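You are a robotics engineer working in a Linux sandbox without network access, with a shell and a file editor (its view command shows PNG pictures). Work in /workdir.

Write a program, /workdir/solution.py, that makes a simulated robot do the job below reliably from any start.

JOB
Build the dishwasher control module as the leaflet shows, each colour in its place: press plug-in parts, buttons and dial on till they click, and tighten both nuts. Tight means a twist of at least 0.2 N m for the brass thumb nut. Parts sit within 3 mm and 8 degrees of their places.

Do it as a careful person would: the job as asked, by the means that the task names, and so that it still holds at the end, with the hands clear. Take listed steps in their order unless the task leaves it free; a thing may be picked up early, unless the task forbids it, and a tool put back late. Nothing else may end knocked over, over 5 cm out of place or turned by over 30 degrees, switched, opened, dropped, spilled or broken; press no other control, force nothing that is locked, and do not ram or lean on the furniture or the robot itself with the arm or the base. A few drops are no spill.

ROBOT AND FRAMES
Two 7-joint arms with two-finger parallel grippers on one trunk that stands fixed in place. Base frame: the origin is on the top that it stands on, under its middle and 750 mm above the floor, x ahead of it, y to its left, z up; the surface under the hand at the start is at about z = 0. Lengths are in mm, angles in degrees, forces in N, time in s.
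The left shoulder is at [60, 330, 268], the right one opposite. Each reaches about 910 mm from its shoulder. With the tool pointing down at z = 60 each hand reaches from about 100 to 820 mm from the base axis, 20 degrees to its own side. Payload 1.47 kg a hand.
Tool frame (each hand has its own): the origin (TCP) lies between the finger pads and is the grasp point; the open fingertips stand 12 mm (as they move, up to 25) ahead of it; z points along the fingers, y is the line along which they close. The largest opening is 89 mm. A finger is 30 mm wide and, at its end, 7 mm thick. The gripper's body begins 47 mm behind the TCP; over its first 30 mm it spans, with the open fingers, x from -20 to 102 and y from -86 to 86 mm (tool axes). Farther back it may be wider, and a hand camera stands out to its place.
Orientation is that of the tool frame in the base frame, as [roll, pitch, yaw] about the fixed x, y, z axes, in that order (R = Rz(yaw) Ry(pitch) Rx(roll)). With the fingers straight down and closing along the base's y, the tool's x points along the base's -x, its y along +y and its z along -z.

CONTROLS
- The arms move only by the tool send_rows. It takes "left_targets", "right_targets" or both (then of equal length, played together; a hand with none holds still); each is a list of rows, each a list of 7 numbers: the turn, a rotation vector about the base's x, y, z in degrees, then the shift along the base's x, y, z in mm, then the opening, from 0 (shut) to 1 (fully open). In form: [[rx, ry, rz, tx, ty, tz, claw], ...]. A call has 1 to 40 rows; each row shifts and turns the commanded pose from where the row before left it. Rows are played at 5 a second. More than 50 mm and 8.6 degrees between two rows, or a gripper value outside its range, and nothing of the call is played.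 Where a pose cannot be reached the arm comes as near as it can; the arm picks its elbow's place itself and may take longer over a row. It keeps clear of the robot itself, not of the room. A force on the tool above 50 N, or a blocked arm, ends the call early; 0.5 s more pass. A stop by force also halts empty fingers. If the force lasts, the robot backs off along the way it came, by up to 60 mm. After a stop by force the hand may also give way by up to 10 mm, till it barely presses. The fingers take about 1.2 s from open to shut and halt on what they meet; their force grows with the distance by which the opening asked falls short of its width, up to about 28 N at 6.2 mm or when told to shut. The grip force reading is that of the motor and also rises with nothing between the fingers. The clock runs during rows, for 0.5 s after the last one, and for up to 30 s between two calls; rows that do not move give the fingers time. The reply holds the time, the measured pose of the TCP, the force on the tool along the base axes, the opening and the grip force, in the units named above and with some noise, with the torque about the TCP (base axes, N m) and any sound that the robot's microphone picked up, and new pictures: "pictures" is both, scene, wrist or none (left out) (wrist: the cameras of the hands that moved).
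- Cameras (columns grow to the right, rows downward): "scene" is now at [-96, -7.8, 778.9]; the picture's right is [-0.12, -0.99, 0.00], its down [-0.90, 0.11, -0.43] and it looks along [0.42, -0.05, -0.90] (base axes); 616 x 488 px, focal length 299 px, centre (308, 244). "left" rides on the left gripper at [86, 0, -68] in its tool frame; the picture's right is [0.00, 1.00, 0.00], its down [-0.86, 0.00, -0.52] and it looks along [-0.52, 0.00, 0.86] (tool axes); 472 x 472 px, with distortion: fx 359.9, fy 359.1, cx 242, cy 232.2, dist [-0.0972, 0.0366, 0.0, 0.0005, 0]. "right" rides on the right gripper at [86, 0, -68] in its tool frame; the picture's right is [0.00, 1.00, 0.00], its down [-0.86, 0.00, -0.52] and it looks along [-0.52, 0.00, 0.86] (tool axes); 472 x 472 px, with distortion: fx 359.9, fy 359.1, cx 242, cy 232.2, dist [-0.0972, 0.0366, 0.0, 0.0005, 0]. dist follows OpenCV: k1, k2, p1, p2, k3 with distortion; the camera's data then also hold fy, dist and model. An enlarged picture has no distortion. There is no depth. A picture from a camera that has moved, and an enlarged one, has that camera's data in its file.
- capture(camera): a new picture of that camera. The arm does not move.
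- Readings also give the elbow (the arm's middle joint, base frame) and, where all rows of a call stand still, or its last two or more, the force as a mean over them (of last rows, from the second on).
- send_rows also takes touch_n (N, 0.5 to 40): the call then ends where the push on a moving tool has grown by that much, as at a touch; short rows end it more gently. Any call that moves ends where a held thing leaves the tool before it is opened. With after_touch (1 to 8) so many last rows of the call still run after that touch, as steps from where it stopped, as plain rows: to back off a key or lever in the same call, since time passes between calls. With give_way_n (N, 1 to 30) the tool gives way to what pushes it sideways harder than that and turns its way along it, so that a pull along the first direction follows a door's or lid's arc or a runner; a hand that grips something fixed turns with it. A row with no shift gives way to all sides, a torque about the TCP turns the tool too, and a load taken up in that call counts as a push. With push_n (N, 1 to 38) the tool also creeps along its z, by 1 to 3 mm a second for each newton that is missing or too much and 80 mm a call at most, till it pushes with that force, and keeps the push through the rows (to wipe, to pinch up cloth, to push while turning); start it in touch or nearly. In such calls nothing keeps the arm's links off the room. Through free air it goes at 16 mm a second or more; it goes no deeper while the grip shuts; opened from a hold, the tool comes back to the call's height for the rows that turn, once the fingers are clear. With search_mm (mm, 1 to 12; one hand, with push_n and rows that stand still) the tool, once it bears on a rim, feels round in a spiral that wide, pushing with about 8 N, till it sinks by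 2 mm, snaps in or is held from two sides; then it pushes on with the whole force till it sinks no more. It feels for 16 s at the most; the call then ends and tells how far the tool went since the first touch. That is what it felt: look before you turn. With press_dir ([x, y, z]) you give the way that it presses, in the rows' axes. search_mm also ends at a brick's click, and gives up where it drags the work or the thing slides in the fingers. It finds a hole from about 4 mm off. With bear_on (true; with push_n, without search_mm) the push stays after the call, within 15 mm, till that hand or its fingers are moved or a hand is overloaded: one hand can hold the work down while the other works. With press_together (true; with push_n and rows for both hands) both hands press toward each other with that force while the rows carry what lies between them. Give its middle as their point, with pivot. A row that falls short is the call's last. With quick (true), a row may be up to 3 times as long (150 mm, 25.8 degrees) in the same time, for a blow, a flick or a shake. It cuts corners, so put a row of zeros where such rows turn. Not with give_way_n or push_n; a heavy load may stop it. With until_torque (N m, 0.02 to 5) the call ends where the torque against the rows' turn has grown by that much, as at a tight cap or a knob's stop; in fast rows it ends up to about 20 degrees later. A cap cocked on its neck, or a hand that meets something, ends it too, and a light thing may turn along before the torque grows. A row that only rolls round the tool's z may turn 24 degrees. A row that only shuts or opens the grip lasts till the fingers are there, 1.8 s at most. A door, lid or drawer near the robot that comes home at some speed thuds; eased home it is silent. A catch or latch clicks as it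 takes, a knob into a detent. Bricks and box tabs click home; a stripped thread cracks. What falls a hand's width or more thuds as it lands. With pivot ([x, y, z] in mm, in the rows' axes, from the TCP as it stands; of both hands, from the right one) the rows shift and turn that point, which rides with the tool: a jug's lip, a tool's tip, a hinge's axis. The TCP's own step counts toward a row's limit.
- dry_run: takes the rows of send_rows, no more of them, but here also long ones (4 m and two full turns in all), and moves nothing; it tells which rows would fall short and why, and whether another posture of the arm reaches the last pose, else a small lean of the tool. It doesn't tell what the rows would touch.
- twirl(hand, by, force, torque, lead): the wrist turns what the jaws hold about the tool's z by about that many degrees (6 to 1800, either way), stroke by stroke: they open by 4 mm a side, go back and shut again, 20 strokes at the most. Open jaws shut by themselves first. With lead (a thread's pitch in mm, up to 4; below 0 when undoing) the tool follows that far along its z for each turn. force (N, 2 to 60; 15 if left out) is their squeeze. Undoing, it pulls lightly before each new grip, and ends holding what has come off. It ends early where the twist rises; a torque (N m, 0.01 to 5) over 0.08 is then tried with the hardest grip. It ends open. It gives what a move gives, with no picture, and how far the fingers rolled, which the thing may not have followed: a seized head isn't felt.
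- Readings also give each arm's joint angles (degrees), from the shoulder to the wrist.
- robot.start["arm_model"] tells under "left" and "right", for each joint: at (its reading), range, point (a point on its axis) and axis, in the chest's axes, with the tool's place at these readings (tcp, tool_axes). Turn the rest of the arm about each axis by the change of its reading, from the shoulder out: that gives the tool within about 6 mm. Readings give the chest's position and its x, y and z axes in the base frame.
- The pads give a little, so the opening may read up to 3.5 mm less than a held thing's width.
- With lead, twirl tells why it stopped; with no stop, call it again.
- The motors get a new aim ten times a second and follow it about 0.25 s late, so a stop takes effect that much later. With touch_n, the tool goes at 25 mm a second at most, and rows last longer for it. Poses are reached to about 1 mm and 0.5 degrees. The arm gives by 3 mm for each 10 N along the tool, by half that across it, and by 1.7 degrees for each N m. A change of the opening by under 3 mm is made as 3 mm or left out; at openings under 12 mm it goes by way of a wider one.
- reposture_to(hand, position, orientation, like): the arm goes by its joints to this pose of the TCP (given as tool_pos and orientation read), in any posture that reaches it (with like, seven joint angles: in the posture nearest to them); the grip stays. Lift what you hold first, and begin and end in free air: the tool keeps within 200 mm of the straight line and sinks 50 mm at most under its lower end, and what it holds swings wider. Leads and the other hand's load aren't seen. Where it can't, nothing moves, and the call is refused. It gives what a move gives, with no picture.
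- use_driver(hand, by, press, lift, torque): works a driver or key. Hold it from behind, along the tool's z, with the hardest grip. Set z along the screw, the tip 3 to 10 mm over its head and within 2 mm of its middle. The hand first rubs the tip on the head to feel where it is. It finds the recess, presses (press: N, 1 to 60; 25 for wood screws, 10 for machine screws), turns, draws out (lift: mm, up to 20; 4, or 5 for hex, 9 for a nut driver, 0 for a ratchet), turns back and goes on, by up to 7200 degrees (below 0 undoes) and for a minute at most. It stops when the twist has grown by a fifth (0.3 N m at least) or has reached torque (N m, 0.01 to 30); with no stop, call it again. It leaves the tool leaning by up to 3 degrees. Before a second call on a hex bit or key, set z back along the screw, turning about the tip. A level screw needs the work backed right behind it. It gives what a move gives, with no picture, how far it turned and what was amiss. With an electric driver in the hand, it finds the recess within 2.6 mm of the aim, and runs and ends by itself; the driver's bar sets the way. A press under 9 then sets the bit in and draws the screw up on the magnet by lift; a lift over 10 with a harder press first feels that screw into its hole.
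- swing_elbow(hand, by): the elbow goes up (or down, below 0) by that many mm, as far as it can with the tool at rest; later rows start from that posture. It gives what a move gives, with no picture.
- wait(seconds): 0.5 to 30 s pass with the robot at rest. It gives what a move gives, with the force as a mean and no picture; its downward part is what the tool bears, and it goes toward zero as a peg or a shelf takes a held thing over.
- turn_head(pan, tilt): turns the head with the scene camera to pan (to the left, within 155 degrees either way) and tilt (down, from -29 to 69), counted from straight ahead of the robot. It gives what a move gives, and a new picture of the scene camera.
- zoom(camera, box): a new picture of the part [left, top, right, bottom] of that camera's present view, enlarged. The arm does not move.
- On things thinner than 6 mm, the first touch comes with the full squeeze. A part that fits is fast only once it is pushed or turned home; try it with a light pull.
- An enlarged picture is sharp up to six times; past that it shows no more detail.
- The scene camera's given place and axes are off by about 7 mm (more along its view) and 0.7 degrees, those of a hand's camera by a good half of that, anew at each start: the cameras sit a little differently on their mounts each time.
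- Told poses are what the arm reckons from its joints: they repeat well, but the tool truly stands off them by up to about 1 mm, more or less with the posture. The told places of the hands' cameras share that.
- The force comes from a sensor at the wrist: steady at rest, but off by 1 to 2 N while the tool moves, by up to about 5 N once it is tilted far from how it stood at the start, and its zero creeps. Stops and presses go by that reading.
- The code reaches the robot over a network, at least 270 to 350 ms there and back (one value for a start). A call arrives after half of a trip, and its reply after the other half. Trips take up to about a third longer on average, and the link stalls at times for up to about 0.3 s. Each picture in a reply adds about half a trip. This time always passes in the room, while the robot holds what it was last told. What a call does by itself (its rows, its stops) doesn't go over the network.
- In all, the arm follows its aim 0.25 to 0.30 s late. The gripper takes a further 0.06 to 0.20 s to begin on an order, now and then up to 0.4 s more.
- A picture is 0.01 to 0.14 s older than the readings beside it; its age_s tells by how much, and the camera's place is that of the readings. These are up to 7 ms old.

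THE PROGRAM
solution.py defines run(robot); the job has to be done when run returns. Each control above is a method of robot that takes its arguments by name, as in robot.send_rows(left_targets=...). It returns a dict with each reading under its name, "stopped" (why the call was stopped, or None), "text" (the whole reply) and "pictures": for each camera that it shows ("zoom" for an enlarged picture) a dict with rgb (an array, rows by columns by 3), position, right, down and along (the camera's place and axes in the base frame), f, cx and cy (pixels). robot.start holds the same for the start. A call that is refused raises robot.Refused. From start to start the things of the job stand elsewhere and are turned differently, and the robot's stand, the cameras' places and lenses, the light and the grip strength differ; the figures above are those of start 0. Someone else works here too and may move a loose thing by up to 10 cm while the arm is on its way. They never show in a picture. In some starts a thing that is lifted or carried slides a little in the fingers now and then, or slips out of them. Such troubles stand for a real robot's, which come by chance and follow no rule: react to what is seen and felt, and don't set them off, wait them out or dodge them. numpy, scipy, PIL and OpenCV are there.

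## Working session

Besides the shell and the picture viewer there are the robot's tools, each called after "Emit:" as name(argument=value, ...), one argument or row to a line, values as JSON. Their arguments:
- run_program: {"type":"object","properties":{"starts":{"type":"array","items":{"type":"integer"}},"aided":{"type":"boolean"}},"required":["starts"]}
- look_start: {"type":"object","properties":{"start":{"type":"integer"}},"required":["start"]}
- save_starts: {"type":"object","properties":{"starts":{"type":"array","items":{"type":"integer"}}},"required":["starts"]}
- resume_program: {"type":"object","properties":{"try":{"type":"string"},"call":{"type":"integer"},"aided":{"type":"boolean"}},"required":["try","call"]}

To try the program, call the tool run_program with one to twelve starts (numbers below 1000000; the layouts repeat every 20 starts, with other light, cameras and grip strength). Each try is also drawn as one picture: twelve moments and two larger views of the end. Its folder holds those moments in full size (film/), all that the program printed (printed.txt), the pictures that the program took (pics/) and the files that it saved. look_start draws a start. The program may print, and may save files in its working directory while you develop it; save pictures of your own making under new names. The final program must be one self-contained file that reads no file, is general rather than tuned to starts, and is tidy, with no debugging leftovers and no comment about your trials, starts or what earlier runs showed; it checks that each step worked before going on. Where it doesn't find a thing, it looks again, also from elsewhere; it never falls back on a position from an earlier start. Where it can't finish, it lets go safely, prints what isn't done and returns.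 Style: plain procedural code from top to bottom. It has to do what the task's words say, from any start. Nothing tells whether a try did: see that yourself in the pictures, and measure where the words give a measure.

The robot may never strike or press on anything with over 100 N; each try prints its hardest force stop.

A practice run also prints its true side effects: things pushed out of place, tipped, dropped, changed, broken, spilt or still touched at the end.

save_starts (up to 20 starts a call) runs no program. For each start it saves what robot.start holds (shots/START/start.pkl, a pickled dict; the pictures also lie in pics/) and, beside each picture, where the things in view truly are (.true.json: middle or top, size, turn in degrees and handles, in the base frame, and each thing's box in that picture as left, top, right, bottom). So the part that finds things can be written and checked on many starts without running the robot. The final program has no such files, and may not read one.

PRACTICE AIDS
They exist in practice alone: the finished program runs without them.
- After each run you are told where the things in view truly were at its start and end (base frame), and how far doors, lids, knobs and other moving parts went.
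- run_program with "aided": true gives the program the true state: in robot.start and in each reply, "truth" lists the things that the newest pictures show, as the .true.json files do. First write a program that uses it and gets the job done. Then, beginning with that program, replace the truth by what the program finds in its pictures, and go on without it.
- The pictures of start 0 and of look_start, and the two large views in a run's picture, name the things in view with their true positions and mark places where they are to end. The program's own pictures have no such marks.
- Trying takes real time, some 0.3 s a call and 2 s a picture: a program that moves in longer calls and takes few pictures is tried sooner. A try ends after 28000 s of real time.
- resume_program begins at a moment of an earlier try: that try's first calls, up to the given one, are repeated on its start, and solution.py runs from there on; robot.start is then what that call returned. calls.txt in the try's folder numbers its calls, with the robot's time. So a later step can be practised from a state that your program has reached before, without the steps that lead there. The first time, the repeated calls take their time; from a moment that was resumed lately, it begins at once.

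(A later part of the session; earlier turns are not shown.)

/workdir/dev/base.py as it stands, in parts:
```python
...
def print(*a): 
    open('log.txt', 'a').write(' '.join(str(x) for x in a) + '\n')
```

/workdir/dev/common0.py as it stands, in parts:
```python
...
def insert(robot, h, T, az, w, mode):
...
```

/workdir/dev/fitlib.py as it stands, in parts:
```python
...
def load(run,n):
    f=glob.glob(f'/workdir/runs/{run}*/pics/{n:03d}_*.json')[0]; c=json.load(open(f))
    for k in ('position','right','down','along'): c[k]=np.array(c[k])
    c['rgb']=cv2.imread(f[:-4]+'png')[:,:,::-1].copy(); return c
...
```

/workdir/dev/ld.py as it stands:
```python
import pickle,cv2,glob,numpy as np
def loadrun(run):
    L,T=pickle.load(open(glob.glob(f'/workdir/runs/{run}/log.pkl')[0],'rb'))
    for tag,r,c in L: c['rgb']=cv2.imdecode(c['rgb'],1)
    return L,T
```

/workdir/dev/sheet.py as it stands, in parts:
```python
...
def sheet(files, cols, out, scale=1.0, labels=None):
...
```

```bash
cd /workdir && cat dev/sol/c_search.py && cat dev/off.py
```

```text
# ---------------------------------------------------------------------------------------------
# Making out the things on the bench
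# ---------------------------------------------------------------------------------------------

CELL = 2
MAP_CORNER = np.array([-100, -860])
MAP_SIZE = 460, 860
TALL = 290


def cells_of(points):
    """The map's rows and columns under these points."""
    cells = np.round((np.asarray(points)[..., :2] - MAP_CORNER) / CELL).astype(int)
    return cells[..., 0].clip(0, MAP_SIZE[0] - 1), cells[..., 1].clip(0, MAP_SIZE[1] - 1)


def place_of(cell):
    return np.asarray(cell) * CELL + MAP_CORNER


def round_kernel(radius):
    return cv2.getStructuringElement(cv2.MORPH_ELLIPSE, (2 * round(radius / CELL) + 1,) * 2)


def onto_map(view, image, z):
    """An image of this view as it lies on the level z, and which cells of the map it shows."""
    cells = np.indices(MAP_SIZE).reshape(2, -1).T
    points = np.c_[place_of(cells), np.full(len(cells), z)]
    seen = in_sight(view, points).reshape(MAP_SIZE)
    values = sample(image, project(view, points).reshape(*MAP_SIZE, 2))
    return values, cv2.erode(seen.astype(np.uint8), round_kernel(8)) > 0


def peaks_of(values, spacing, least):
    """Cells whose values stand above their surroundings, the highest first."""
    cells = np.argwhere((values == cv2.dilate(values, round_kernel(spacing))) & (values > least))
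    return cells[np.argsort(-values[tuple(cells.T)])]


def paint(heights, name, pose):
    """Raises a map of heights to the top of a thing."""
    angles = np.radians(np.arange(0, 360, 30))
    for x, y, width, depth, low, high, rounded in spec_of(name)["solids"]:
        rim = np.c_[np.cos(angles), np.sin(angles)] if rounded else np.array([(1, 1), (1, -1), (-1, 1), (-1, -1)])
        corners = carry(pose, [(x + a * width / 2, y + b * depth / 2, z) for a, b in rim for z in (low, high)])
        outline = cv2.convexHull(np.round((corners[:, :2] - MAP_CORNER)[:, ::-1] / CELL * 16).astype(np.int32))
        inside = cv2.fillConvexPoly(np.zeros(MAP_SIZE, np.uint8), outline, 1, shift=4) > 0
        heights[inside] = np.maximum(heights[inside], corners[:, 2].max())


def support_under(place):
    """The height of what a thing at this place rests on."""
    half = np.array(LARGE["tray"]["size"]) / 2
    on_tray = any((np.abs(carry(inverse(tray), [*place[:2], 0])[:2]) < half).all() for tray in STATE["trays"])
    return TRAY_TOP if on_tray else 0


def hsv_of(rgb):
    hue, saturation, brightness = np.moveaxis(cv2.cvtColor(rgb.reshape(1, -1, 3), cv2.COLOR_RGB2HSV), 2, 0)
    return [channel.reshape(rgb.shape[:-1]) for channel in (wrap(hue), saturation, brightness)]


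def has_colour(name, rgb):
    ranges = COLOURS[name.split()[0]]
    return np.all([(low <= value) & (value <= high) for value, (low, high) in zip(hsv_of(rgb), ranges)], 0)


def likeness(name, view):
    """From 0 to 1: how far each pixel has the colour of this large thing's border."""
    hue, saturation, brightness = hsv_of(view["rgb"])
    dark = (2.2 - 2.5 * brightness / np.percentile(brightness, 85)).clip(0, 1)
    if name == "board":
        return (hue > 95) & (hue < 175) & (saturation > .3)
    if name == "tray":
        return np.where((hue > 10) & (hue < 50) & (saturation > .35), 1, dark / 2)
    return dark * (saturation < .35)


def rough_places(name, views):
    """Scores and poses at which a rectangle of a large thing's size and colour stands out."""
    total, count = np.zeros((2, *MAP_SIZE), np.float32)
    for view in views:
        values, seen = onto_map(view, likeness(name, view).astype(np.float32), 25 if name == "fascia" else 10)
        total, count = total + values * seen, count + seen
    share = np.where(count > 0, total / np.maximum(count, 1), .3).astype(np.float32)
    offsets = np.indices((201, 201)).transpose(1, 2, 0) * CELL - 100 * CELL
    half, angles, scores = np.array(LARGE[name]["size"]) / 2, np.arange(0, 180, 3), []
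    for angle in angles:
        beyond = (np.abs(offsets @ turn("z", angle)[:2, :2]) - half).max(2)
        inside, around = (beyond < 0) & (beyond > -14), (beyond > 0) & (beyond < 14)
        scores.append(cv2.filter2D(share, -1, inside / inside.sum() - around / around.sum()))
    scores = np.array(scores)
    cells = [cell for cell in peaks_of(scores.max(0), 100, .25) if abs(place_of(cell)[1]) < 620]
    return [(scores[:, i, j].max(), shift(*place_of((i, j)), 0) @ turn("z", angles[scores[:, i, j].argmax()]))
            for i, j in cells[:3]]


def fit_large(name, views, guess, span, lift=0):
    """Fits a large thing, either way round, in the view that shows most of it."""
    shape = shape_of(name)
    view = max(views, key=lambda view: in_sight(view, carry(guess, shape["points"])).sum())
    return best_of([fit_flat(view, shape, guess @ turn("z", way), span, (-2, -1, 0, 1, 2), 1.5, (9, 9, lift, 0, 0, 5), 6)
                    for way in (0, 180)], guess)


def enclosure(view):
    """For each pixel, the weakest of the edges that it meets within a part's width all round."""
    weakest = np.inf
    for angle in np.radians(np.arange(0, 360, 22.5)):
        cos, sin = float(np.cos(angle)), float(np.sin(angle))
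        ray = cv2.line(np.zeros((41, 41), np.uint8), (20 + round(2 * cos), 20 + round(2 * sin)),
                       (20 + round(17 * cos), 20 + round(17 * sin)), 1)
        slope = np.linalg.norm(cos * view["slope_u"] + sin * view["slope_v"], axis=2)
        weakest = np.minimum(weakest, cv2.dilate(slope, ray).clip(0))
    return np.sqrt(weakest)


def blob_scores(views):
    """A map of how clearly every view shows a small closed outline at each place."""
    closed = np.full(MAP_SIZE, np.inf, np.float32)
    for view in views:
        values, seen = onto_map(view, cv2.GaussianBlur(enclosure(view), (0, 0), 2), 14)
        closed[seen] = np.minimum(closed[seen], values[seen])
    closed[np.isinf(closed)] = 0
    return cv2.GaussianBlur(closed, (0, 0), 1.5)


def clutter_map(views, known):
    """Where the views don't show bare bench: other things of any height, and what lies beyond."""
    bare, shown = np.zeros((2, *MAP_SIZE), bool)
    for view in views:
        slope = np.sqrt((view["slope_u"] ** 2 + view["slope_v"] ** 2).sum(2))
        values, seen = onto_map(view, slope / (1.5 + view["faint"]), 0)
        edges = cv2.dilate((values > 1).astype(np.uint8), round_kernel(5)) > 0
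        _, patches = cv2.connectedComponents((seen & (known | ~edges)).astype(np.uint8), connectivity=4)
        bare |= np.isin(patches, patches[known & seen]) & (patches > 0)
        shown |= seen
    near_robot = place_of(np.indices(MAP_SIZE).transpose(1, 2, 0))[..., 0] < 300
    _, patches, sizes, _ = cv2.connectedComponentsWithStats((~bare & (shown | ~near_robot)).astype(np.uint8))
    large = sizes[:, 2:4].max(1) * CELL > 80
    return large[patches] & (patches > 0)


def rest_poses(name, place):
    """The ways in which a small part can rest at this place."""
    width, depth, height = spec_of(name)["size"]
    ways = [(height, np.eye(4)), (depth, turn("x", 90))]
    if not is_round(name):
        ways.append((width, turn("y", 90)))
    if not spec_of(name)["marked"]:
        ways.append((height, turn("x", 180)))
    return [shift(*place[:2], support_under(place) + tall / 2) @ way for tall, way in ways]


def fit_resting(view, name, rest, span):
    """Fits a small part that rests in this way, at any turn."""
    spec, on_end = spec_of(name), abs(rest[2, 2]) > .7
    spins = on_end and is_round(name)
    angles = (0,) if spins else np.arange(0, 180 if on_end or spec["marked"] else 360, 160 / max(spec["size"]))
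    return fit_flat(view, shape_of(name), rest, span, angles, slack=(9, 9, .5, 1, 1, 0 if spins else 9))


def fit_leaning(view, name, pose):
    """Fits a small part that is propped up on something, near this pose."""
    guesses = [nudged(pose, np.r_[0, 0, lean / 8, lean * np.cos(way), lean * np.sin(way), 0], np.eye(3))
               for lean in (12, 24) for way in np.arange(0, 6.2, np.pi / 4)]
    placings = likely_placings(view, shape_of(name), guesses, 6, 1, np.eye(3)[:2])[:4]
    return best_of([refine(view, shape_of(name), start, (9, 9, 2, 9, 9, 9)) for start in placings], pose)


def upper_colours(view, name, pose):
    """Colours from round the face that a part turns upward."""
    half = np.array(spec_of(name)["size"]) / 2
    up = np.abs(pose[2, :3]).argmax()
    angles = np.radians(np.arange(0, 360, 10))
    ring = np.insert(np.c_[np.cos(angles), np.sin(angles)], up, 0, axis=1)
    if is_round(name):
        points = ring * half * (.7 if up == 2 else .4)
    else:
        points = ring / np.abs(ring).max(1, keepdims=True) * (half - 1.1)
    points[:, up] = np.sign(pose[2, up]) * (half[up] - .3)
    return sample(view["rgb"], project(view, carry(pose, points)))


def right_way_round(view, name, pose):
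    """The pose with its ends changed over if the mark, or its absence, on the nearer end says so."""
    spec = spec_of(name)
    if not spec["marked"]:
        return pose
    end = 1 if carry(inverse(pose), eye_of(view)[:3, 3])[2] > 0 else -1
    grid = (np.indices((21, 21)).reshape(2, -1).T - 10) / 10 * .82
    reach = np.linalg.norm(grid, axis=1) if is_round(name) else np.abs(grid).max(1)
    points = np.c_[grid * spec["size"][:2] / 2, np.full(len(grid), spec["size"][2] / 2 * end)]
    tones = 16 * np.sqrt(sample(cv2.GaussianBlur(view["rgb"], (0, 0), 2), project(view, carry(pose, points))))
    unlike = np.linalg.norm(tones - np.median(tones[(reach > .7) & (reach < .85)], 0), axis=1)
    STATE["mark"] = np.percentile(unlike[reach < .65], 93)
    has_mark = np.percentile(unlike[reach < .65], 93) > 34
    return pose if has_mark == (end == spec["marked"]) else pose @ turn("x", 180)


def identify(view, place, names, span):
    """The part of one of these names that the view shows within span of the place, or None."""
    around = np.c_[(np.indices((17, 17)).reshape(2, -1).T - 8) * 1.5 + place[:2], np.full(289, 15)]
    colours = sample(view["rgb"], project(view, around))
    names = [name for name in names if has_colour(name, colours).sum() > 12]
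    found = []
    for kind in {name.split()[-1] for name in names}:
        for rest in rest_poses(kind, place):
            quality, pose = fit_resting(view, kind, rest, span)
            colours = upper_colours(view, kind, pose)
            found += [dict(name=name, pose=pose, quality=quality, merit=evidence(view, shape_of(kind), pose, quality))
                      for name in names if name.endswith(kind) and has_colour(name, colours).mean() > .7]
    STATE["found"] = found
    found.sort(key=lambda thing: -thing["merit"])
    for thing in found[:2] if found and found[0]["quality"] < .62 else []:
        quality, pose = fit_leaning(view, thing["name"], thing["pose"])
        if quality > found[0]["quality"] + .1:
            found[0] = dict(thing, pose=pose, quality=quality)
    if not found or found[0]["quality"] < .5:
        return None
    return dict(found[0], pose=right_way_round(view, found[0]["name"], found[0]["pose"]))
import sys,glob,time,pickle; sys.path.insert(0,'/workdir/dev')
for f in sorted(glob.glob('/workdir/dev/sol/[a-y]_*.py')): exec(compile(open(f).read(),f,'exec'))
from ld import loadrun; from sheet import sheet
np.set_printoptions(precision=2,suppress=True,linewidth=200)
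def reset(): STATE.update(mount={h:np.eye(4) for h in HANDS},things=[],trays=[])
def V(r,c):
    STATE['reading']=r
    h=min(HANDS,key=lambda h:np.linalg.norm(np.array(r[h+'_tool_pos'])-c['position']))
    return make_view(h,c)
def draw(v,shape,pose,txt='',k=1):
    im=cv2.resize(v['rgb'][:,:,::-1].astype(np.uint8),None,fx=k,fy=k); P,_=visible_edges(v,shape,pose)
    for u,w in (project(v,carry(pose,P))+.5)*k-.5: cv2.circle(im,(int(u*16),int(w*16)),18,(255,0,255),-1,cv2.LINE_AA,4)
    cv2.putText(im,txt,(5,24),0,.8,(0,0,255),2); return im
def tw(T): return np.r_[T[:3,3],Rotation.from_matrix(T[:3,:3]).as_rotvec(degrees=True)]
ALL=sorted({n for n,*_ in PLUG_INS+NUTS+KNOBS})
def setup(s,L,fast=True):
    M=pickle.load(open('/workdir/dev/mounts.pkl','rb')); STATE['mount']=M[s]
    import os
    f=f'/workdir/dev/cache/{s}.pkl'; os.makedirs('/workdir/dev/cache',exist_ok=True)
    if not os.path.exists(f):
        vs=[V(r,c) for tag,r,c in L if tag=='survey']; D={}
        D['trays']=[fit_large('tray',vs,g,3)[1] for sc,g in rough_places('tray',vs) if sc>.45]
        for n in ('housing','board','fascia'):
            D[n]=max(((sc*q,p) for sc,g in rough_places(n,vs) for q,p in [fit_large(n,vs,shift(0,0,8*(n!='housing'))@g,12)]),key=lambda e:e[0])[1]
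        pickle.dump(D,open(f,'wb'))
    D=pickle.load(open(f,'rb')); STATE['trays']=D['trays']; return D
```

```bash
cd /workdir && cat dev/base.py && cat dev/e10.py
```

```text
import numpy as np, cv2, time, pickle
from scipy.spatial.transform import Rotation as Rot
np.set_printoptions(precision=2, suppress=True, linewidth=200)
S = {'cmd': {}, 'log': []}
def rpy(o): return Rot.from_euler('xyz', o, degrees=True).as_matrix()
def Rz(a): return Rot.from_euler('z', a, degrees=True).as_matrix()
def Ry(a): return Rot.from_euler('y', a, degrees=True).as_matrix()
def Rx(a): return Rot.from_euler('x', a, degrees=True).as_matrix()
DOWN = np.diag([-1., 1., -1.])
def tool(az, tilt=0.):
    "az: direction of the camera from the tool; tilt>0 raises the camera side"
    return Rz(az) @ Ry(-tilt) @ np.diag([1., -1., -1.])
def note(r, tag=None):
    if 'left_tool_pos' in r: S['r'] = r
    if r.get('pictures'): S['log'].append((tag, {k: v for k, v in S['r'].items() if k not in ('pictures', 'text')}, r['pictures']))
    return r
def pose(h):
    r = S['r']
    return np.array(r[h+'_tool_pos'], float), rpy(r[h+'_orientation'])
def resync(h): S['cmd'][h] = pose(h)
def begin(robot):
    note(robot.start)
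    for h in ('left', 'right'): resync(h)
def rows_to(h, p, R, claw, step=45., turn=8., spin=None):
    p0, R0 = S['cmd'][h]
    d = np.array(p, float) - p0
    if spin is None: spin = 0.
    rv = Rot.from_matrix(Rz(-spin) @ R @ R0.T).as_rotvec(degrees=True)
    n = max(1, int(np.ceil(max(np.linalg.norm(d)/step, (np.linalg.norm(rv)+abs(spin))/turn))))
    Rs = [Rz(spin*k/n) @ Rot.from_rotvec(rv*k/n, degrees=True).as_matrix() for k in range(n+1)]
    return [[float(x) for x in list(Rot.from_matrix(Rs[k+1] @ Rs[k].T).as_rotvec(degrees=True)) + list(d/n) + [claw]] for k in range(n)]
def move(robot, h, p, R, claw=1., step=45., spin=None, still=0, tag=None, **kw):
    rows = rows_to(h, p, R, claw, step, spin=spin) + [[0,0,0,0,0,0,claw]]*still
    while len(rows) > 40:
        note(robot.send_rows(**{h+'_targets': rows[:40]})); rows = rows[40:]
    r = note(robot.send_rows(**{h+'_targets': rows}, **kw), tag)
    S['cmd'][h] = (np.array(p, float), R)
    q, Q = pose(h)
    print('move', h, np.array(p), 'err', q-p, Rot.from_matrix(Q@R.T).as_rotvec(degrees=True), 'stop', r['stopped'], 'j', r[h+'_joint angles'], 'F', r[h+'_force'], 'o', r[h+'_opening'], r[h+'_grip_force'])
    extra = [l for l in r['text'].split('\n') if not l.startswith(('left_', 'right_', 'clock', 'chest', 'head', 'left joints', 'right joints'))]
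    if extra: print('    ', extra)
    if r['stopped']: resync(h)
    return r
def save(name='log'):
    pickle.dump(S['log'], open(name+'.pkl','wb'))
CAM_P = np.array([86.4, 0, -67.5])
def project(c, P):
    P = np.atleast_2d(np.array(P, float)) - c['position']
    z = P @ c['along']; x = P @ c['right'] / z; y = P @ c['down'] / z
    if 'dist' in c:
        k1, k2, p1, p2, k3 = c['dist']; r2 = x*x + y*y
        g = 1 + k1*r2 + k2*r2*r2 + k3*r2**3
        x, y = x*g + 2*p1*x*y + p2*(r2+2*x*x), y*g + p1*(r2+2*y*y) + 2*p2*x*y
    return np.c_[c['cx'] + c['f']*x, c['cy'] + c.get('fy', c['f'])*y]
def zoom_at(robot, h, c, P, size, tag=None):
    u, v = project(c, P)[0]
    half = min(236, max(39.5, size/2 * c['f'] / ((np.array(P)-c['position']) @ c['along'])))
    u = np.clip(u, half, 472-half); v = np.clip(v, half, 472-half)
    return note(robot.zoom(camera=h, box=[float(u-half), float(v-half), float(u+half), float(v+half)]), tag)['pictures']['zoom']
def cam_move(robot, h, cpos, R, claw=1., **kw):
    return move(robot, h, np.array(cpos) - R @ CAM_P, R, claw, **kw)
def aim(robot, h, P, dist, R, claw=1., **kw):
    "put the camera so that its axis passes through P"
    a = R @ np.array([-0.5153, 0, 0.857])
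    return cam_move(robot, h, np.array(P) - dist*a, R, claw, **kw)
def cap(robot, h, tag=None):
    return note(robot.capture(camera=h), tag)['pictures'][h]
def chain(h, q):
    m = S['arm'][h]; R = np.eye(3); t = np.zeros(3); pts = []; axs = []
    for i in range(7):
        a = np.array(m['axis'][i]); p = np.array(m['point'][i]) + S['chest']
        pts.append(R @ p + t); axs.append(R @ a)
        Q = Rot.from_rotvec(a / np.linalg.norm(a) * np.radians(q[i] - m['at'][i])).as_matrix()
        t = t + R @ (p - Q @ p); R = R @ Q
    return R @ (np.array(m['tcp']) + S['chest']) + t, R @ np.array(m['tool_axes']).T, np.array(pts), np.array(axs)
def ik(h, p, R, q0=None, j3=0.):
    sg = -1. if h == 'left' else 1.
    if q0 is None:
        sh = np.array(S['arm'][h]['point'][0]); az = np.degrees(np.arctan2(p[1]-sh[1], p[0]-sh[0]))
        caz = np.degrees(np.arctan2(R[1,1], R[0,1])) + 90
        q0 = np.array([sg*az, -10, j3, 130, 0, 60, sg*((az - caz + 180) % 360 - 180)])
    q = np.array(q0, float); free = [0,1,3,4,5,6]
    for it in range(60):
        t, Q, pts, axs = chain(h, q)
        e = np.r_[p - t, 200*Rot.from_matrix(R @ Q.T).as_rotvec()]
        if np.linalg.norm(e) < .05: break
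        J = np.c_[np.cross(axs, t - pts), 200*axs].T[:, free]
        d = np.degrees(np.linalg.solve(J.T @ J + 4*np.eye(6), J.T @ e))
        q[free] += d * min(1, 20/np.abs(d).max())
    q[6] = (q[6] + 180) % 360 - 180
    return q, np.linalg.norm(e)
def begin(robot):
    note(robot.start)
    S['arm'] = robot.start['arm_model']; S['chest'] = np.array(robot.start['chest position'])
    for h in ('left', 'right'): resync(h)
def repost(robot, h, p, R):
    q, e = ik(h, np.array(p, float), R)
    try:
        r = note(robot.reposture_to(hand=h, position=[float(x) for x in p], orientation=[float(x) for x in Rot.from_matrix(R).as_euler('xyz', degrees=True)], like=[float(x) for x in q]))
    except robot.Refused as ex:
        print('refused', h, p, q, ex); return None
    S['cmd'][h] = (np.array(p, float), R)
    a, Q = pose(h)
    print('repost', h, np.array(p), 'err', a-p, Rot.from_matrix(Q@R.T).as_rotvec(degrees=True), 'want', q, 'j', r[h+'_joint angles'], r['clock'], r['stopped'])
    return r
def spin_m(axis, ang):
    K = np.cross(np.eye(3), axis / np.linalg.norm(axis)); a = np.radians(ang)[:, None, None]
    return np.eye(3) + np.sin(a) * K + (1 - np.cos(a)) * (K @ K)
def fk(h, q):
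    m = S['arm'][h]; R = np.tile(np.eye(3), (len(q), 1, 1)); t = np.zeros((len(q), 3)); pts = []; axs = []
    for i in range(7):
        a = np.array(m['axis'][i]); p = np.array(m['point'][i]) + S['chest']
        pts.append(R @ p + t); axs.append(R @ a)
        R = R @ spin_m(a, q[:, i] - m['at'][i]); t = pts[-1] - R @ p
    return R @ (np.array(m['tcp']) + S['chest']) + t, R @ np.array(m['tool_axes']).T, np.stack(pts, 1), np.stack(axs, 1)
def postures(h, p, R):
    m = S['arm'][h]; sg = m['axis'][0][2]; sh = np.array(m['point'][0]) + S['chest']
    w = p - 200 * R[:, 2] - sh; az = np.arctan2(w[1], w[0]); n = np.array([-np.sin(az), np.cos(az), 0])
    side = np.array([0, 60, -60, 120, -120, 180, -180, 230, -230.])
    caz = np.degrees(np.arctan2(R[1, 1], R[0, 1])) + 90
    q = np.tile([sg * np.degrees(az), -25, 0, 140, 0, 60, sg * ((np.degrees(az) - caz + 180) % 360 - 180)], (len(side), 1))
    for it in range(40):
        t, Q, pts, axs = fk(h, q)
        e = np.c_[p - t, 200 * Rot.from_matrix(R @ Q.transpose(0, 2, 1)).as_rotvec(), .3 * (side - (pts[:, 3] - sh) @ n)]
        Je = np.cross(axs, pts[:, 3:4] - pts) @ n * (np.arange(7) < 3)
        J = np.concatenate([np.cross(axs, t[:, None] - pts), 200 * axs, .3 * Je[..., None]], 2)
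        d = np.degrees(np.linalg.solve(J @ J.transpose(0, 2, 1) + 50 * np.eye(7), (J @ e[..., None])))[..., 0]
        q += d * np.minimum(1, 15 / np.abs(d).max(1))[:, None]
    q[:, 6] = (q[:, 6] + 180) % 360 - 180
    rg = np.array(m['range']); mar = np.minimum(q - rg[:, 0], rg[:, 1] - q)
    cost = np.abs(side) / 60 + (np.maximum(0, [25, 20, 30, 12, 30, 20, 25] - mar) ** 2).sum(1) / 40 + 100 * (mar.min(1) < 1) + np.minimum(200, 20 * np.linalg.norm(e[:, :6], axis=1))
    k = np.argsort(cost)
    return cost[k], q[k], pts[k]
def repost(robot, h, p, R, low=None):
    p = np.array(p, float)
    c, q, _ = postures(h, p if low is None else np.array(low, float), R)
    if low is not None:
        c2, q2, _ = postures(h, p, R); q = q2[[np.argmin(np.abs(q2 - q[0])[:, [0, 2, 4, 6]].sum(1) + 1000 * (c2 > 100))]]
    try:
        r = note(robot.reposture_to(hand=h, position=[float(x) for x in p], orientation=[float(x) for x in Rot.from_matrix(R).as_euler('xyz', degrees=True)], like=[float(x) for x in q[0]]))
    except robot.Refused as ex:
        print('refused', h, p, q[0], ex); return None
    S['cmd'][h] = (p, R)
    print('repost', h, p, 'cost', round(c[0],1), 'want', q[0].round(), 'j', r[h+'_joint angles'], r['clock'], r['stopped'])
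    return r
def rel(robot, h, rows, **kw):
    r = note(robot.send_rows(**{h+'_targets': [[float(x) for x in w] for w in rows]}, **kw)); resync(h)
    print('rel', h, r[h+'_tool_pos'], r[h+'_orientation'], 'F', r[h+'_force'], 'T', r[h+'_wrist_torque'], 'o', r[h+'_opening'], r[h+'_grip_force'], 'stop:', r['stopped'], [l for l in r['text'].split('\n') if not l.startswith(('left_', 'right_', 'clock', 'chest', 'head', 'left joints', 'right joints'))], [k for k in r if not k.startswith(('left', 'right', 'clock', 'chest', 'head','stopped','text','pictures'))])
    return r
import builtins
LOG = []
def print(*a): 
    open('log.txt', 'a').write(' '.join(str(x) for x in a) + '\n')
import numpy as np, cv2, pickle, time
from scipy.spatial.transform import Rotation as Rot
S = {'log': []}
SH = {'left': np.array([60., 330.]), 'right': np.array([60., -330.])}
def Rz(a): return Rot.from_euler('z', a, degrees=True).as_matrix()
def Ry(a): return Rot.from_euler('y', a, degrees=True).as_matrix()
def tool(az, tilt=0.): return Rz(az) @ Ry(-tilt) @ np.diag([1., -1., -1.])
def wrap(a): return (a + 180) % 360 - 180
def heading(v): return np.degrees(np.arctan2(v[1], v[0]))
CAM_P = np.array([86.4, 0, -67.5]); CAM_R = np.array([[0, 1, 0], [-.857, 0, -.5153], [-.5153, 0, .857]]).T
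def log(*a): open('log.txt', 'a').write(' '.join(str(x) for x in a) + '\n')
def note(r, tag=None):
    if 'left_tool_pos' in r: S['r'] = r
    for c in r.get('pictures', {}).values():
        c = dict(c); c['rgb'] = cv2.imencode('.png', c['rgb'])[1]; S['log'].append((tag, {k: v for k, v in S['r'].items() if k not in ('pictures', 'text', 'truth')}, c))
    for t in r.get('truth', []): S.setdefault('truth', {})[(t['name'], tuple(t.get('centre', [])))] = t
    return r
def pose(h): return np.array(S['r'][h+'_tool_pos'], float), Rot.from_euler('xyz', S['r'][h+'_orientation'], degrees=True).as_matrix()
def go(robot, h, p, az, tilt, claw=1., tag=None, **kw):
    p0, R0 = pose(h); az0 = heading(R0[:, 1]) + 90; t0 = np.degrees(np.arcsin(R0[2, 0])); p = np.array(p, float)
    j7 = S['r'][h+'_joint angles'][6] * (1 if h == 'left' else -1); o0 = heading(p0[:2] - SH[h]); o1 = heading(p[:2] - SH[h])
    az0 = o0 + j7 + wrap(az0 - o0 - j7); az = o1 + wrap(az - o1)
    n = int(np.ceil(max(np.linalg.norm(p - p0) / 48, np.hypot(az - az0, tilt - t0) / 8, 1)))
    Rs = [R0] + [tool(az0 + (az - az0) * k / n, t0 + (tilt - t0) * k / n) for k in range(1, n + 1)]
    rows = [[float(x) for x in np.r_[Rot.from_matrix(b @ a.T).as_rotvec(degrees=True), (p - p0) / n, claw]] for a, b in zip(Rs, Rs[1:])] + [[0, 0, 0, 0, 0, 0, claw]]
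    t = time.time(); d = robot.dry_run(**{h+'_targets': rows[:40]})['text']; t = time.time() - t
    while len(rows) > 40: note(robot.send_rows(**{h+'_targets': rows[:40]})); rows = rows[40:]
    r = note(robot.send_rows(**{h+'_targets': rows}, **kw), tag)
    log(h, r['clock'], p.round(), round(az), tilt, 'err', (pose(h)[0] - p).round(1), r[h+'_joint angles'], r['stopped'], round(t, 2), d[:200] if 'every' not in d else '')
    return r
def zoom(robot, h, P, size, tag):
    p, R = pose(h); q = (np.array(P) - p - R @ CAM_P) @ (R @ CAM_R); x = q[:2] / q[2]; r2 = x @ x
    u, v = np.array([242, 232.2]) + 359.5 * x * (1 - .0972 * r2 + .0366 * r2 * r2); half = max(39.5, size / 2 * 360 / q[2])
    u, v = np.clip([u, v], half, 472 - half)
    note(robot.zoom(camera=h, box=[float(u - half), float(v - half), float(u + half), float(v + half)]), tag)
def run(robot):
    note(robot.start, 'start')
    for h in ('left', 'right'):
        p, R = pose(h); go(robot, h, [min(p[0], 320), p[1], 330], heading(R[:, 1]) + 90, 0)
    T = [t for t in S['truth'].values() if 'centre' in t]
    H = np.array([t['centre'] for t in T if t['name'] == 'control housing'][0]) * [1, 1, 0]
    for h, ys in (('right', (-600, -380, -160)), ('left', (60, 270, 500))):
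        if h == 'left': go(robot, 'right', [280, -620, 320], -50, 0)
        for k, y in enumerate(ys):
            R = tool(0, 28); p = np.array([345, y, 420]) - R @ CAM_P
            if k == 0:
                o = heading(p[:2] - SH[h]); sg = -1 if h == 'left' else 1
                try: note(robot.reposture_to(hand=h, position=[float(x) for x in p], orientation=[float(x) for x in Rot.from_matrix(R).as_euler('xyz', degrees=True)], like=[float(x) for x in (sg * o, -40, 0, 130, 0, 60, sg * o)]))
                except robot.Refused as e: log('refused', e)
            go(robot, h, p, 0, 28, tag='survey', pictures='wrist')
            T = [t for t in S['truth'].values() if 'centre' in t]
            for t in T:
                if max(t.get('size', [99])) < 50 and min(abs(t['centre'][1] - np.array([-600, -380, -160, 60, 270, 500]))) == abs(t['centre'][1] - y): zoom(robot, h, t['centre'], 80, ('far', t))
    for h in ('left', 'right'):
        o = heading(H[:2] - SH[h])
        for az in (o - 75, o + 75):
            R = tool(az, 15); go(robot, h, H + R[:, 0] * -25 - 330 * R @ CAM_R[:, 2] - R @ CAM_P, az, 15, tag='calib', pictures='wrist')
        for t in T:
            c = np.array(t['centre'])
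            if max(t.get('size', [99])) < 50 and (c[1] > 0) == (h == 'left') and np.linalg.norm(c[:2] - SH[h]) > 230:
                o = heading(c[:2] - SH[h]); az = t['yaw'] + (90 if t['tilt'] > 45 else 0)
                az = min((az, az + 180), key=lambda a: abs(abs(wrap(a - o)) - 110))
                if h == 'right': az = o - 110 if c[1] < -300 else o + 110
                go(robot, h, c + [0, 0, 95], az, 0, .4); zoom(robot, h, c, 70, ('near', t))
        go(robot, h, [280, SH[h][1] * 1.88, 320], 50 * np.sign(SH[h][1]), 0)
    pickle.dump((S['log'], list(S['truth'].values())), open('log.pkl', 'wb'))
```

```bash
cd /workdir && ls dev runs | head -100 && cat dev/t10.py dev/t8.py dev/t4.py dev/t7.py dev/ld.py dev/sh.py dev/sheet.py
```

```text
dev:
allt.py
base.py
cache
common0.py
e1.py
e10.py
e2.py
e3.py
e4.py
e5.py
e6.py
e7.py
e8.py
e9.py
fb.py
fh.py
fh2.py
fitlib.py
ld.py
mounts.pkl
off.py
pb.pkl
pf.pkl
ph.pkl
ph2.pkl
s1.png
s2.png
sh.py
sheet.py
sol
t1.py
t10.py
t11.py
t2.py
t3.py
t4.py
t5.py
t6.py
t7.py
t8.py
t9.py
tr.py

runs:
002_start1
003_start0
004_start0
005_start0
006_start0
007_start0
007_start4
007_start7
008_start0
009_start0
010_start0
011_start0
012_start0
012_start1
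012_start2
012_start3
012_start4
012_start5
012_start6
012_start7
012_start8
012_start9
exec(open('/workdir/dev/off.py').read())
import collections
def nm(n):
    for k in ('relay','fuse','buzzer','display','nut','dial'):
        if k in n: return k
    if 'plug' in n: return n.split()[0]+' plug'
    if 'cap' in n: return n.split()[0]+' cap'
rng=np.random.default_rng(0); ims=[]; Q=collections.defaultdict(list); MK=collections.defaultdict(list); CO=collections.defaultdict(list); t0=time.time(); n=0
for s in range(int(sys.argv[1]),int(sys.argv[2])):
    reset(); L,T=loadrun(f'012_start{s}'); D=setup(s,L)
    for tag,r,c in L:
        if tag[0] not in ('far','near') or not nm(tag[1]['name']): continue
        t=tag[1]; name=nm(t['name']); v=V(r,c); n+=1
        f=identify(v,np.array(t['centre'])+np.r_[rng.uniform(-4,4,2),0],ALL,7); q,got,p=(f['quality'],f['name'],f['pose']) if f else (0,None,None)
        F=STATE['found']; second=F[0]['merit']-F[1]['merit'] if len(F)>1 else 9
        ok=got==name and np.abs(p[:3,3]-t['centre']).max()<2.5 and abs(lean_of(p)-t['tilt'])<8
        if ok:
            k=name.split()[-1]; Q[k,tag[0]].append((q,second))
        if ok and name=='fuse' and t['tilt']>45: ims.append(cv2.getRectSubPix(draw(v,shape_of(got),p),(250,250),tuple(project(v,p[:3,3]))))
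        if not ok:
            print(s,tag[0],name,t['centre'],t['tilt'],'->',got,round(q,2),None if p is None else p[:3,3].round(1))
            ims.append(draw(v,shape_of(got),p,f'{s} {name} {q:.2f}') if got else c['rgb'][:,:,::-1].copy())
print((time.time()-t0)/n)
for k in sorted(Q): print(k,np.percentile(np.array(Q[k])[:,0],[0,50]),'gap',np.percentile(np.array(Q[k])[:,1],[0,50]))
for k in sorted(MK): print(k,sorted(MK[k]) if k[2]=='lying' else (min(MK[k]),max(MK[k])))
for k in sorted(CO): print(k,np.min(CO[k],0),np.max(CO[k],0))
if ims: sheet([cv2.resize(i,(250,250)) for i in ims[:28]],7,'/workdir/dev/s1.png')
exec(open('/workdir/dev/off.py').read())
ims=[]
for s in range(10):
    reset(); L,T=loadrun(f'012_start{s}'); D=setup(s,L)
    vs=[V(r,c) for tag,r,c in L if tag=='survey']
    H=np.zeros(MAP_SIZE,np.float32)
    for n in ('housing','board','fascia'): paint(H,n,D[n])
    big=cv2.dilate(H,round_kernel(4))>0
    for t in D['trays']: paint(H,'tray',t)
    known=cv2.dilate(H,round_kernel(16))>0
    CL=clutter_map(vs,known)
    parts=[t for t in T if 'centre' in t and max(t.get('size',[99]))<50 and 'carrot' not in t['name'] and 'celery' not in t['name']]
    im=np.zeros((*MAP_SIZE,3),np.uint8); im[CL]=(90,0,0)
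    for h in HANDS:
        C=blob_scores([v for v in vs if v['hand']==h]); C[big]=0
        im[...,1]=np.maximum(im[...,1],(C*60).clip(0,255))
        C[CL]=0; tr=[]
        for t in parts:
            if (t['centre'][1]>0)==(h=='left'): tr.append((round(float(C[cells_of(t['centre'])]),1),t['name'][:9]))
        for t in parts: cv2.circle(C,tuple(int(x) for x in cells_of(t['centre'])[::-1]),int(max(t['size'])/4+4),0,-1)
        n=[]
        for th in (2.8,2.2,1.8,1.5,1.2):
            k=0
            while C.max()>th: cv2.circle(C,tuple(int(x) for x in np.unravel_index(C.argmax(),C.shape)[::-1]),6,0,-1); k+=1
            n.append(k)
        print(s,h,sorted(tr)[:2],n)
    for t in T:
        if 'centre' in t and any(k in t['name'] for k in ('bottle','leaflet','sponge','saucer')): cv2.circle(im,tuple(int(x) for x in cells_of(t['centre'])[::-1]),5,(0,0,255),-1)
    if s in (0,3,4,7,8,9): ims.append(im[::-1,::-1][60:].copy())
sheet(ims,2,'/workdir/dev/s1.png',.9)
exec(open('/workdir/dev/off.py').read())
M={}
for s in range(10):
    reset(); L,T=loadrun(f'012_start{s}'); t=[t for t in T if t['name']=='control housing'][0]
    G=shift(*t['centre'][:2],0)@turn('z',t['yaw']); sh=shape_of('housing')
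    for h in HANDS:
        t0=time.time()
        vs=[v for v in (V(r,c) for tag,r,c in L if tag in('survey','calib')) if v['hand']==h and in_sight(v,carry(G,sh['points'])).mean()>.6]
        fs=[fit_flat(v,sh,G,10,(-1,-.5,0,.5,1),1,(9,9,3,.5,.5,5),12) for v in vs]
        q,p=calibrate(h,vs,sh,[f[1] for f in fs])
        print(s,h,np.array([f[0] for f in fs]),round(q,2),tw(STATE['mount'][h]),'err',tw(inverse(G)@p)[[0,1,5]],p[:2,3],round(time.time()-t0,1))
    M[s]=dict(STATE['mount'])
pickle.dump(M,open('/workdir/dev/mounts.pkl','wb'))
exec(open('/workdir/dev/off.py').read())
M=pickle.load(open('/workdir/dev/mounts.pkl','rb'))
for s in range(10):
    reset(); L,T=loadrun(f'012_start{s}')
    vs=[V(r,c) for tag,r,c in L if tag=='survey']
    for name in ('housing','board','fascia','tray'):
        tt=[t for t in T if t['name'].endswith(name if name!='fascia' else 'fascia') and 'centre' in t and max(t['size'])>200]
        G=rough_places(name,vs)
        out=[]
        for g,sc in zip(G,STATE['sc']):
            q,p=fit_large(name,vs,shift(0,0,8*(name in('board','fascia')))@g,8*(name=='housing'))
            out.append(f"s{sc:.2f} d{np.linalg.norm(g[:2,3]-p[:2,3]):.0f} q{q:.2f} {p[0,3]:.0f} {p[1,3]:.0f} {heading(p[:3,0]):.0f}")
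        print(s,name,[(*map(int,t['centre'][:2]),int(t['yaw'])) for t in tt],' | '.join(out))
        STATE['mount']=M[s]
import pickle,cv2,glob,numpy as np
def loadrun(run):
    L,T=pickle.load(open(glob.glob(f'/workdir/runs/{run}/log.pkl')[0],'rb'))
    for tag,r,c in L: c['rgb']=cv2.imdecode(c['rgb'],1)
    return L,T
import sys,glob,cv2; sys.path.insert(0,'/workdir/dev')
from sheet import sheet
# usage: sh.py run first last cols scale [flip]
run=sorted(glob.glob(f'/workdir/runs/{sys.argv[1]}*'))[-1]
fs=sorted(glob.glob(run+'/pics/*.png'),key=lambda f:int(f.split('/')[-1].split('_')[0]))
a,b=int(sys.argv[2]),int(sys.argv[3])
fs=[f for f in fs if a<=int(f.split('/')[-1].split('_')[0])<=b]
ims=[cv2.imread(f) for f in fs]
if len(sys.argv)>6: ims=[i[::-1,::-1].copy() for i in ims]
sheet(ims,int(sys.argv[4]),'/workdir/dev/s1.png',float(sys.argv[5]),[f.split('/')[-1][:-4] for f in fs])
print(len(fs))
import cv2, numpy as np, sys
def sheet(files, cols, out, scale=1.0, labels=None):
    ims=[cv2.imread(f) if isinstance(f,str) else f for f in files]
    ims=[cv2.resize(i,None,fx=scale,fy=scale,interpolation=cv2.INTER_AREA if scale<1 else cv2.INTER_CUBIC) for i in ims]
    h=max(i.shape[0] for i in ims); w=max(i.shape[1] for i in ims)
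    rows=(len(ims)+cols-1)//cols
    S=np.zeros((rows*h,cols*w,3),np.uint8)
    for k,i in enumerate(ims):
        r,c=divmod(k,cols)
        S[r*h:r*h+i.shape[0],c*w:c*w+i.shape[1]]=i
        if labels: cv2.putText(S,str(labels[k]),(c*w+4,r*h+16),0,0.55,(0,0,255),2)
    cv2.imwrite(out,S)
if __name__=='__main__':
    out=sys.argv[1]; cols=int(sys.argv[2]); sc=float(sys.argv[3]); fs=sys.argv[4:]
    sheet(fs,cols,out,sc,[f.split('/')[-1][:-4] for f in fs])
```

View /workdir/start0/pics/000_scene.png

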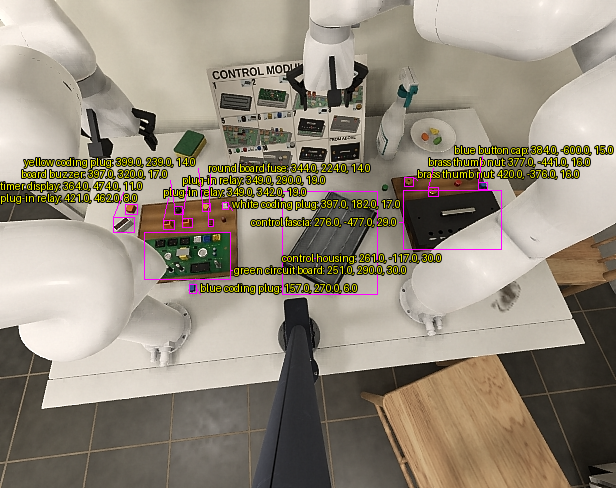

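```bash
cd /workdir && ls shots | head -30; ls shots/0 shots/0/pics; cat dev/allt.py; python3 - <<'E'
import pickle,json
s=pickle.load(open('shots/0/start.pkl','rb'))
print({k:v for k,v in s.items() if k not in('pictures','text','truth')})
E
python3 - <<'E'
import pickle,sys
sys.path.insert(0,'/workdir/dev')
from ld import loadrun
L,T=loadrun('012_start0')
for t in T: print({k:v for k,v in t.items() if k not in('box',)})
E
```

```text
0
1
10
11
12
13
14
15
16
17
18
19
2
3
4
5
6
7
8
9
shots/0:
pics
start.pkl

shots/0/pics:
000_left.json
000_left.png
000_left.true.json
000_right.json
000_right.png
000_right.true.json
000_scene.json
000_scene.png
000_scene.true.json
import pickle,json,glob
def truth(run):
    L=pickle.load(open(glob.glob(f'/workdir/runs/{run}*/log.pkl')[0],'rb')); out={}
    for tag,r,p in L:
        for c in p.values():
            for t in c.get('truth',[]) : out[(t['name'],tuple(t['centre']))]=t
    return list(out.values())
for t in truth('007_start0'): print(t['name'],t['centre'],t['yaw'],t['tilt'])
{'stopped': None, 'clock': 0.0, 'left_tool_pos': [419.4, 330.4, 260.9], 'left_orientation': [-180.0, 0.1, 180.0], 'left_force': [0.0, 0.0, 0.0], 'left_wrist_torque': [0.0, 0.0, 0.0], 'left_opening': 88.7, 'left_grip_force': 0.1, 'left_joint angles': [-52.6, -32.9, 43.4, 132.7, 22.9, 73.7, 159.1], 'left_elbow': [12.2, 206.9, 535.1], 'right_tool_pos': [478.2, -114.9, 284.9], 'right_orientation': [180.0, 0.0, 179.9], 'right_force': [0.0, 0.0, 0.0], 'right_wrist_torque': [0.0, 0.0, 0.0], 'right_opening': 88.7, 'right_grip_force': 0.2, 'right_joint angles': [22.8, -1.6, 4.4, 109.3, 0.1, 72.3, -152.8], 'right_elbow': [99.0, -309.2, 562.2], 'chest position': [0.1, 0.1, 267.8], 'chest axes': [[1.0, 0.0, 0.0], [0.0, 1.0, 0.0], [0.0, 0.0, 1.0]], 'head pan, tilt': [-6.9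, 64.8], 'arm_model': {'left': {'at': [-52.65, -32.87, 43.43, 132.68, 22.9, 73.72, 159.13], 'range': [[-175.0, 175.0], [-116.0, 118.0], [-175.0, 175.0], [-3.0, 181.0], [-175.0, 175.0], [-95.0, 178.0], [-175.0, 175.0]], 'point': [[60.0, 330.0, 0.0], [60.0, 330.0, 0.0], [-36.5, 203.6, 246.1], [11.6, 207.1, 266.8], [348.3, 303.3, 239.6], [348.3, 303.3, 239.6], [419.4, 330.4, 142.7]], 'axis': [[0.0, 0.0, -1.0], [-0.7949, 0.6067, 0.0], [0.3293, 0.4315, -0.8399], [-0.2269, 0.8996, 0.3731], [-0.8971, -0.3423, 0.2796], [-0.3566, 0.9343, -0.0006], [-0.0009, 0.0003, 1.0]], 'slides': [False, False, False, False, False, False, False], 'tcp': [419.5, 330.4, -7.1], 'tool_axes': [[-1.0, -0.0003, -0.0009], [-0.0003, 1.0, -0.0003], [0.0009, -0.0003, -1.0]]}, 'right': {'at': [22.79, -1.56, 4.36, 109.3, 0.14, 72.27, -152.82], 'range': [[-175.0, 175.0], [-116.0, 118.0], [-175.0, 175.0], [-3.0, 181.0], [-175.0, 175.0], [-95.0, 178.0], [-175.0, 175.0]], 'point': [[60.0, -330.0, 0.0], [60.0, -330.0, 0.0], [52.7, -333.1, 292.9], [99.4, -309.1, 294.3], [410.7, -149.6, 263.8], [410.7, -149.6, 263.8], [478.3, -114.9, 166.7]], 'axis': [[0.0, 0.0, 1.0], [-0.3874, 0.9219, 0.0], [-0.025, -0.0105, 0.9996], [-0.4563, 0.8898, -0.0021], [0.8478, 0.434, -0.3048], [-0.4556, 0.8902, 0.0003], [-0.0004, 0.0002, -1.0]], 'slides': [False, False, False, False, False, False, False], 'tcp': [478.2, -114.9, 16.9], 'tool_axes': [[-1.0, 0.0013, 0.0004], [0.0013, 1.0, 0.0002], [-0.0004, 0.0002, -1.0]]}}}
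{'name': 'control housing', 'centre': [261.0, -117.0, 30.0], 'size': [280.0, 160.0, 59.0], 'yaw': 144.0, 'tilt': 0, 'foot_top_z': [0.0, 59.0]}
{'name': 'green circuit board', 'centre': [251.0, 290.0, 30.0], 'size': [240.0, 120.0, 43.0], 'yaw': -90.0, 'tilt': 0, 'foot_top_z': [8.0, 51.0]}
{'name': 'control fascia', 'centre': [276.0, -477.0, 29.0], 'size': [264.0, 144.0, 42.0], 'yaw': -88.0, 'tilt': 0, 'foot_top_z': [8.0, 50.0]}
{'name': 'plug-in relay', 'centre': [421.0, 462.0, 8.0], 'size': [20.0, 16.0, 22.0], 'yaw': 74.0, 'tilt': 90, 'foot_top_z': [0.0, 16.0]}
{'name': 'plug-in relay', 'centre': [349.0, 342.0, 19.0], 'size': [20.0, 16.0, 22.0], 'yaw': -90.0, 'tilt': 0, 'foot_top_z': [8.0, 30.0]}
{'name': 'plug-in relay', 'centre': [349.0, 290.0, 19.0], 'size': [20.0, 16.0, 22.0], 'yaw': -90.0, 'tilt': 0, 'foot_top_z': [8.0, 30.0]}
{'name': 'round board fuse', 'centre': [344.0, 224.0, 14.0], 'size': [12.0, 12.0, 18.0], 'yaw': -179.0, 'tilt': 90, 'foot_top_z': [8.0, 20.0]}
{'name': 'round board fuse', 'centre': [349.0, 186.0, 17.0], 'size': [12.0, 12.0, 18.0], 'yaw': -90.0, 'tilt': 0, 'foot_top_z': [8.0, 26.0]}
{'name': 'timer display', 'centre': [364.0, 474.0, 11.0], 'size': [46.0, 20.0, 22.0], 'yaw': -47.0, 'tilt': 0, 'foot_top_z': [0.0, 22.0]}
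{'name': 'board buzzer', 'centre': [397.0, 320.0, 17.0], 'size': [18.0, 18.0, 17.0], 'yaw': -90.0, 'tilt': 0, 'foot_top_z': [8.0, 25.0]}
{'name': 'white coding plug', 'centre': [397.0, 182.0, 17.0], 'size': [14.0, 12.0, 18.0], 'yaw': -90.0, 'tilt': 0, 'foot_top_z': [8.0, 26.0]}
{'name': 'blue coding plug', 'centre': [157.0, 270.0, 6.0], 'size': [14.0, 12.0, 18.0], 'yaw': -89.0, 'tilt': 90, 'foot_top_z': [0.0, 12.0]}
{'name': 'yellow coding plug', 'centre': [399.0, 239.0, 14.0], 'size': [14.0, 12.0, 18.0], 'yaw': 139.0, 'tilt': 90, 'foot_top_z': [8.0, 20.0]}
{'name': 'brass thumb nut', 'centre': [420.0, -376.0, 16.0], 'size': [26.0, 25.0, 15.0], 'yaw': -88.0, 'tilt': 0, 'foot_top_z': [8.0, 23.0]}
{'name': 'brass thumb nut', 'centre': [377.0, -441.0, 16.0], 'size': [26.0, 25.0, 15.0], 'yaw': -90.0, 'tilt': 0, 'foot_top_z': [8.0, 23.0]}
{'name': 'blue button cap', 'centre': [384.0, -600.0, 15.0], 'size': [18.0, 18.0, 13.0], 'yaw': 21.0, 'tilt': 0, 'foot_top_z': [8.0, 21.0]}
{'name': 'white button cap', 'centre': [362.0, -305.0, 7.0], 'size': [18.0, 18.0, 13.0], 'yaw': 177.0, 'tilt': 0, 'foot_top_z': [0.0, 13.0]}
```

```bash
cd /workdir && python3 - <<'E'
import sys
sys.path.insert(0,'/workdir/dev')
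from ld import loadrun; from sheet import sheet
L,T=loadrun('012_start0')
ims=[c['rgb'][:,:,::-1].copy() for tag,r,c in L if tag=='survey']
ims=ims[3:][::-1]+ims[:3][::-1]
sheet(ims,3,'dev/s1.png',.8)
for tag,r,c in L:
    if tag in('survey','calib'): print(tag,r['clock'],r['left_tool_pos'],r['left_joint angles'],r['right_tool_pos'],r['right_joint angles'])
E
cat runs/012_start0/calls.txt | head -20; ls runs/012_start0; tail -20 runs/011_start0/calls.txt | cut -c1-200
```

```text
survey 9.2 [319.9, 330.2, 329.8] [-45.4, -51.5, 27.3, 135.1, 21.1, 92.9, 153.5] [299.9, -600.1, 320.1] [-41.9, -37.6, -15.8, 140.9, 15.6, 60.2, -62.1]
survey 12.3 [319.9, 330.3, 329.8] [-45.4, -51.5, 27.3, 135.1, 21.1, 92.9, 153.5] [300.1, -381.0, 319.3] [-37.8, -75.4, 8.7, 158.4, 24.5, 73.9, -35.7]
survey 16.0 [319.9, 330.3, 329.8] [-45.4, -51.5, 27.3, 135.1, 21.1, 92.9, 153.5] [301.1, -159.3, 319.4] [-27.8, -87.4, 38.6, 148.4, 45.7, 84.1, -6.6]
survey 24.0 [300.6, 60.7, 320.1] [41.9, -37.6, 15.6, 140.9, -15.4, 60.3, 61.7] [280.1, -620.4, 320.3] [-71.0, -23.4, 14.8, 123.9, 5.9, 78.7, -8.5]
survey 26.6 [300.9, 269.7, 318.2] [38.2, -74.4, -7.6, 158.5, -23.8, 72.7, 37.2] [280.1, -620.3, 320.3] [-71.0, -23.4, 14.8, 123.8, 5.9, 78.8, -8.5]
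survey 33.3 [299.8, 500.9, 320.1] [27.6, -87.9, -38.7, 148.4, -45.4, 84.2, 6.6] [280.1, -620.4, 320.2] [-71.0, -23.4, 14.8, 123.9, 5.9, 78.7, -8.5]
calib 39.9 [260.4, -118.6, 223.5] [159.6, -27.7, -90.1, 116.5, -15.9, 59.4, -65.2] [279.8, -620.7, 320.3] [-71.0, -23.4, 14.8, 123.8, 5.8, 78.7, -8.5]
calib 45.2 [262.7, -117.1, 223.8] [115.3, 3.6, -44.4, 116.2, -14.4, 59.7, 87.5] [280.0, -620.4, 320.3] [-71.0, -23.4, 14.8, 123.9, 5.8, 78.7, -8.5]
calib 97.2 [280.1, 620.4, 320.6] [23.7, -47.2, -51.9, 121.0, -35.0, 92.1, 31.2] [261.8, -117.7, 223.5] [-29.0, -91.9, 54.3, 146.6, 53.1, 97.0, 26.4]
calib 103.4 [280.2, 620.3, 320.6] [23.7, -47.1, -51.9, 121.0, -35.0, 92.1, 31.2] [258.8, -115.9, 223.4] [-7.4, -47.1, 35.2, 149.2, 39.9, 79.5, -114.4]
1 0.2 s dry_run
2 1.9 s send_rows
3 2.3 s dry_run
4 4.2 s send_rows
5 7.7 s reposture_to
6 8.0 s dry_run
7 9.2 s send_rows
8 9.7 s zoom
9 10.2 s dry_run
10 12.3 s send_rows
11 12.8 s zoom
12 13.3 s zoom
13 13.8 s dry_run
14 16.0 s send_rows
15 16.5 s dry_run
16 19.6 s send_rows
17 22.4 s reposture_to
18 22.8 s dry_run
19 24.0 s send_rows
20 24.5 s dry_run
calls.txt
film
film.png
log.pkl
log.txt
pics
printed.txt
solution.py
244 819.4 s send_rows
245 821.0 s send_rows
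246 822.4 s send_rows
247 825.8 s reposture_to
248 827.4 s send_rows
249 829.3 s send_rows
250 831.0 s send_rows
251 832.8 s send_rows
252 836.5 s reposture_to
253 838.0 s send_rows
254 838.3 s capture
255 838.8 s zoom
256 841.3 s send_rows
257 843.4 s send_rows
258 845.4 s send_rows
259 847.5 s send_rows
260 849.6 s send_rows
261 851.6 s send_rows
262 853.0 s send_rows
263 854.5 s send_rows
```

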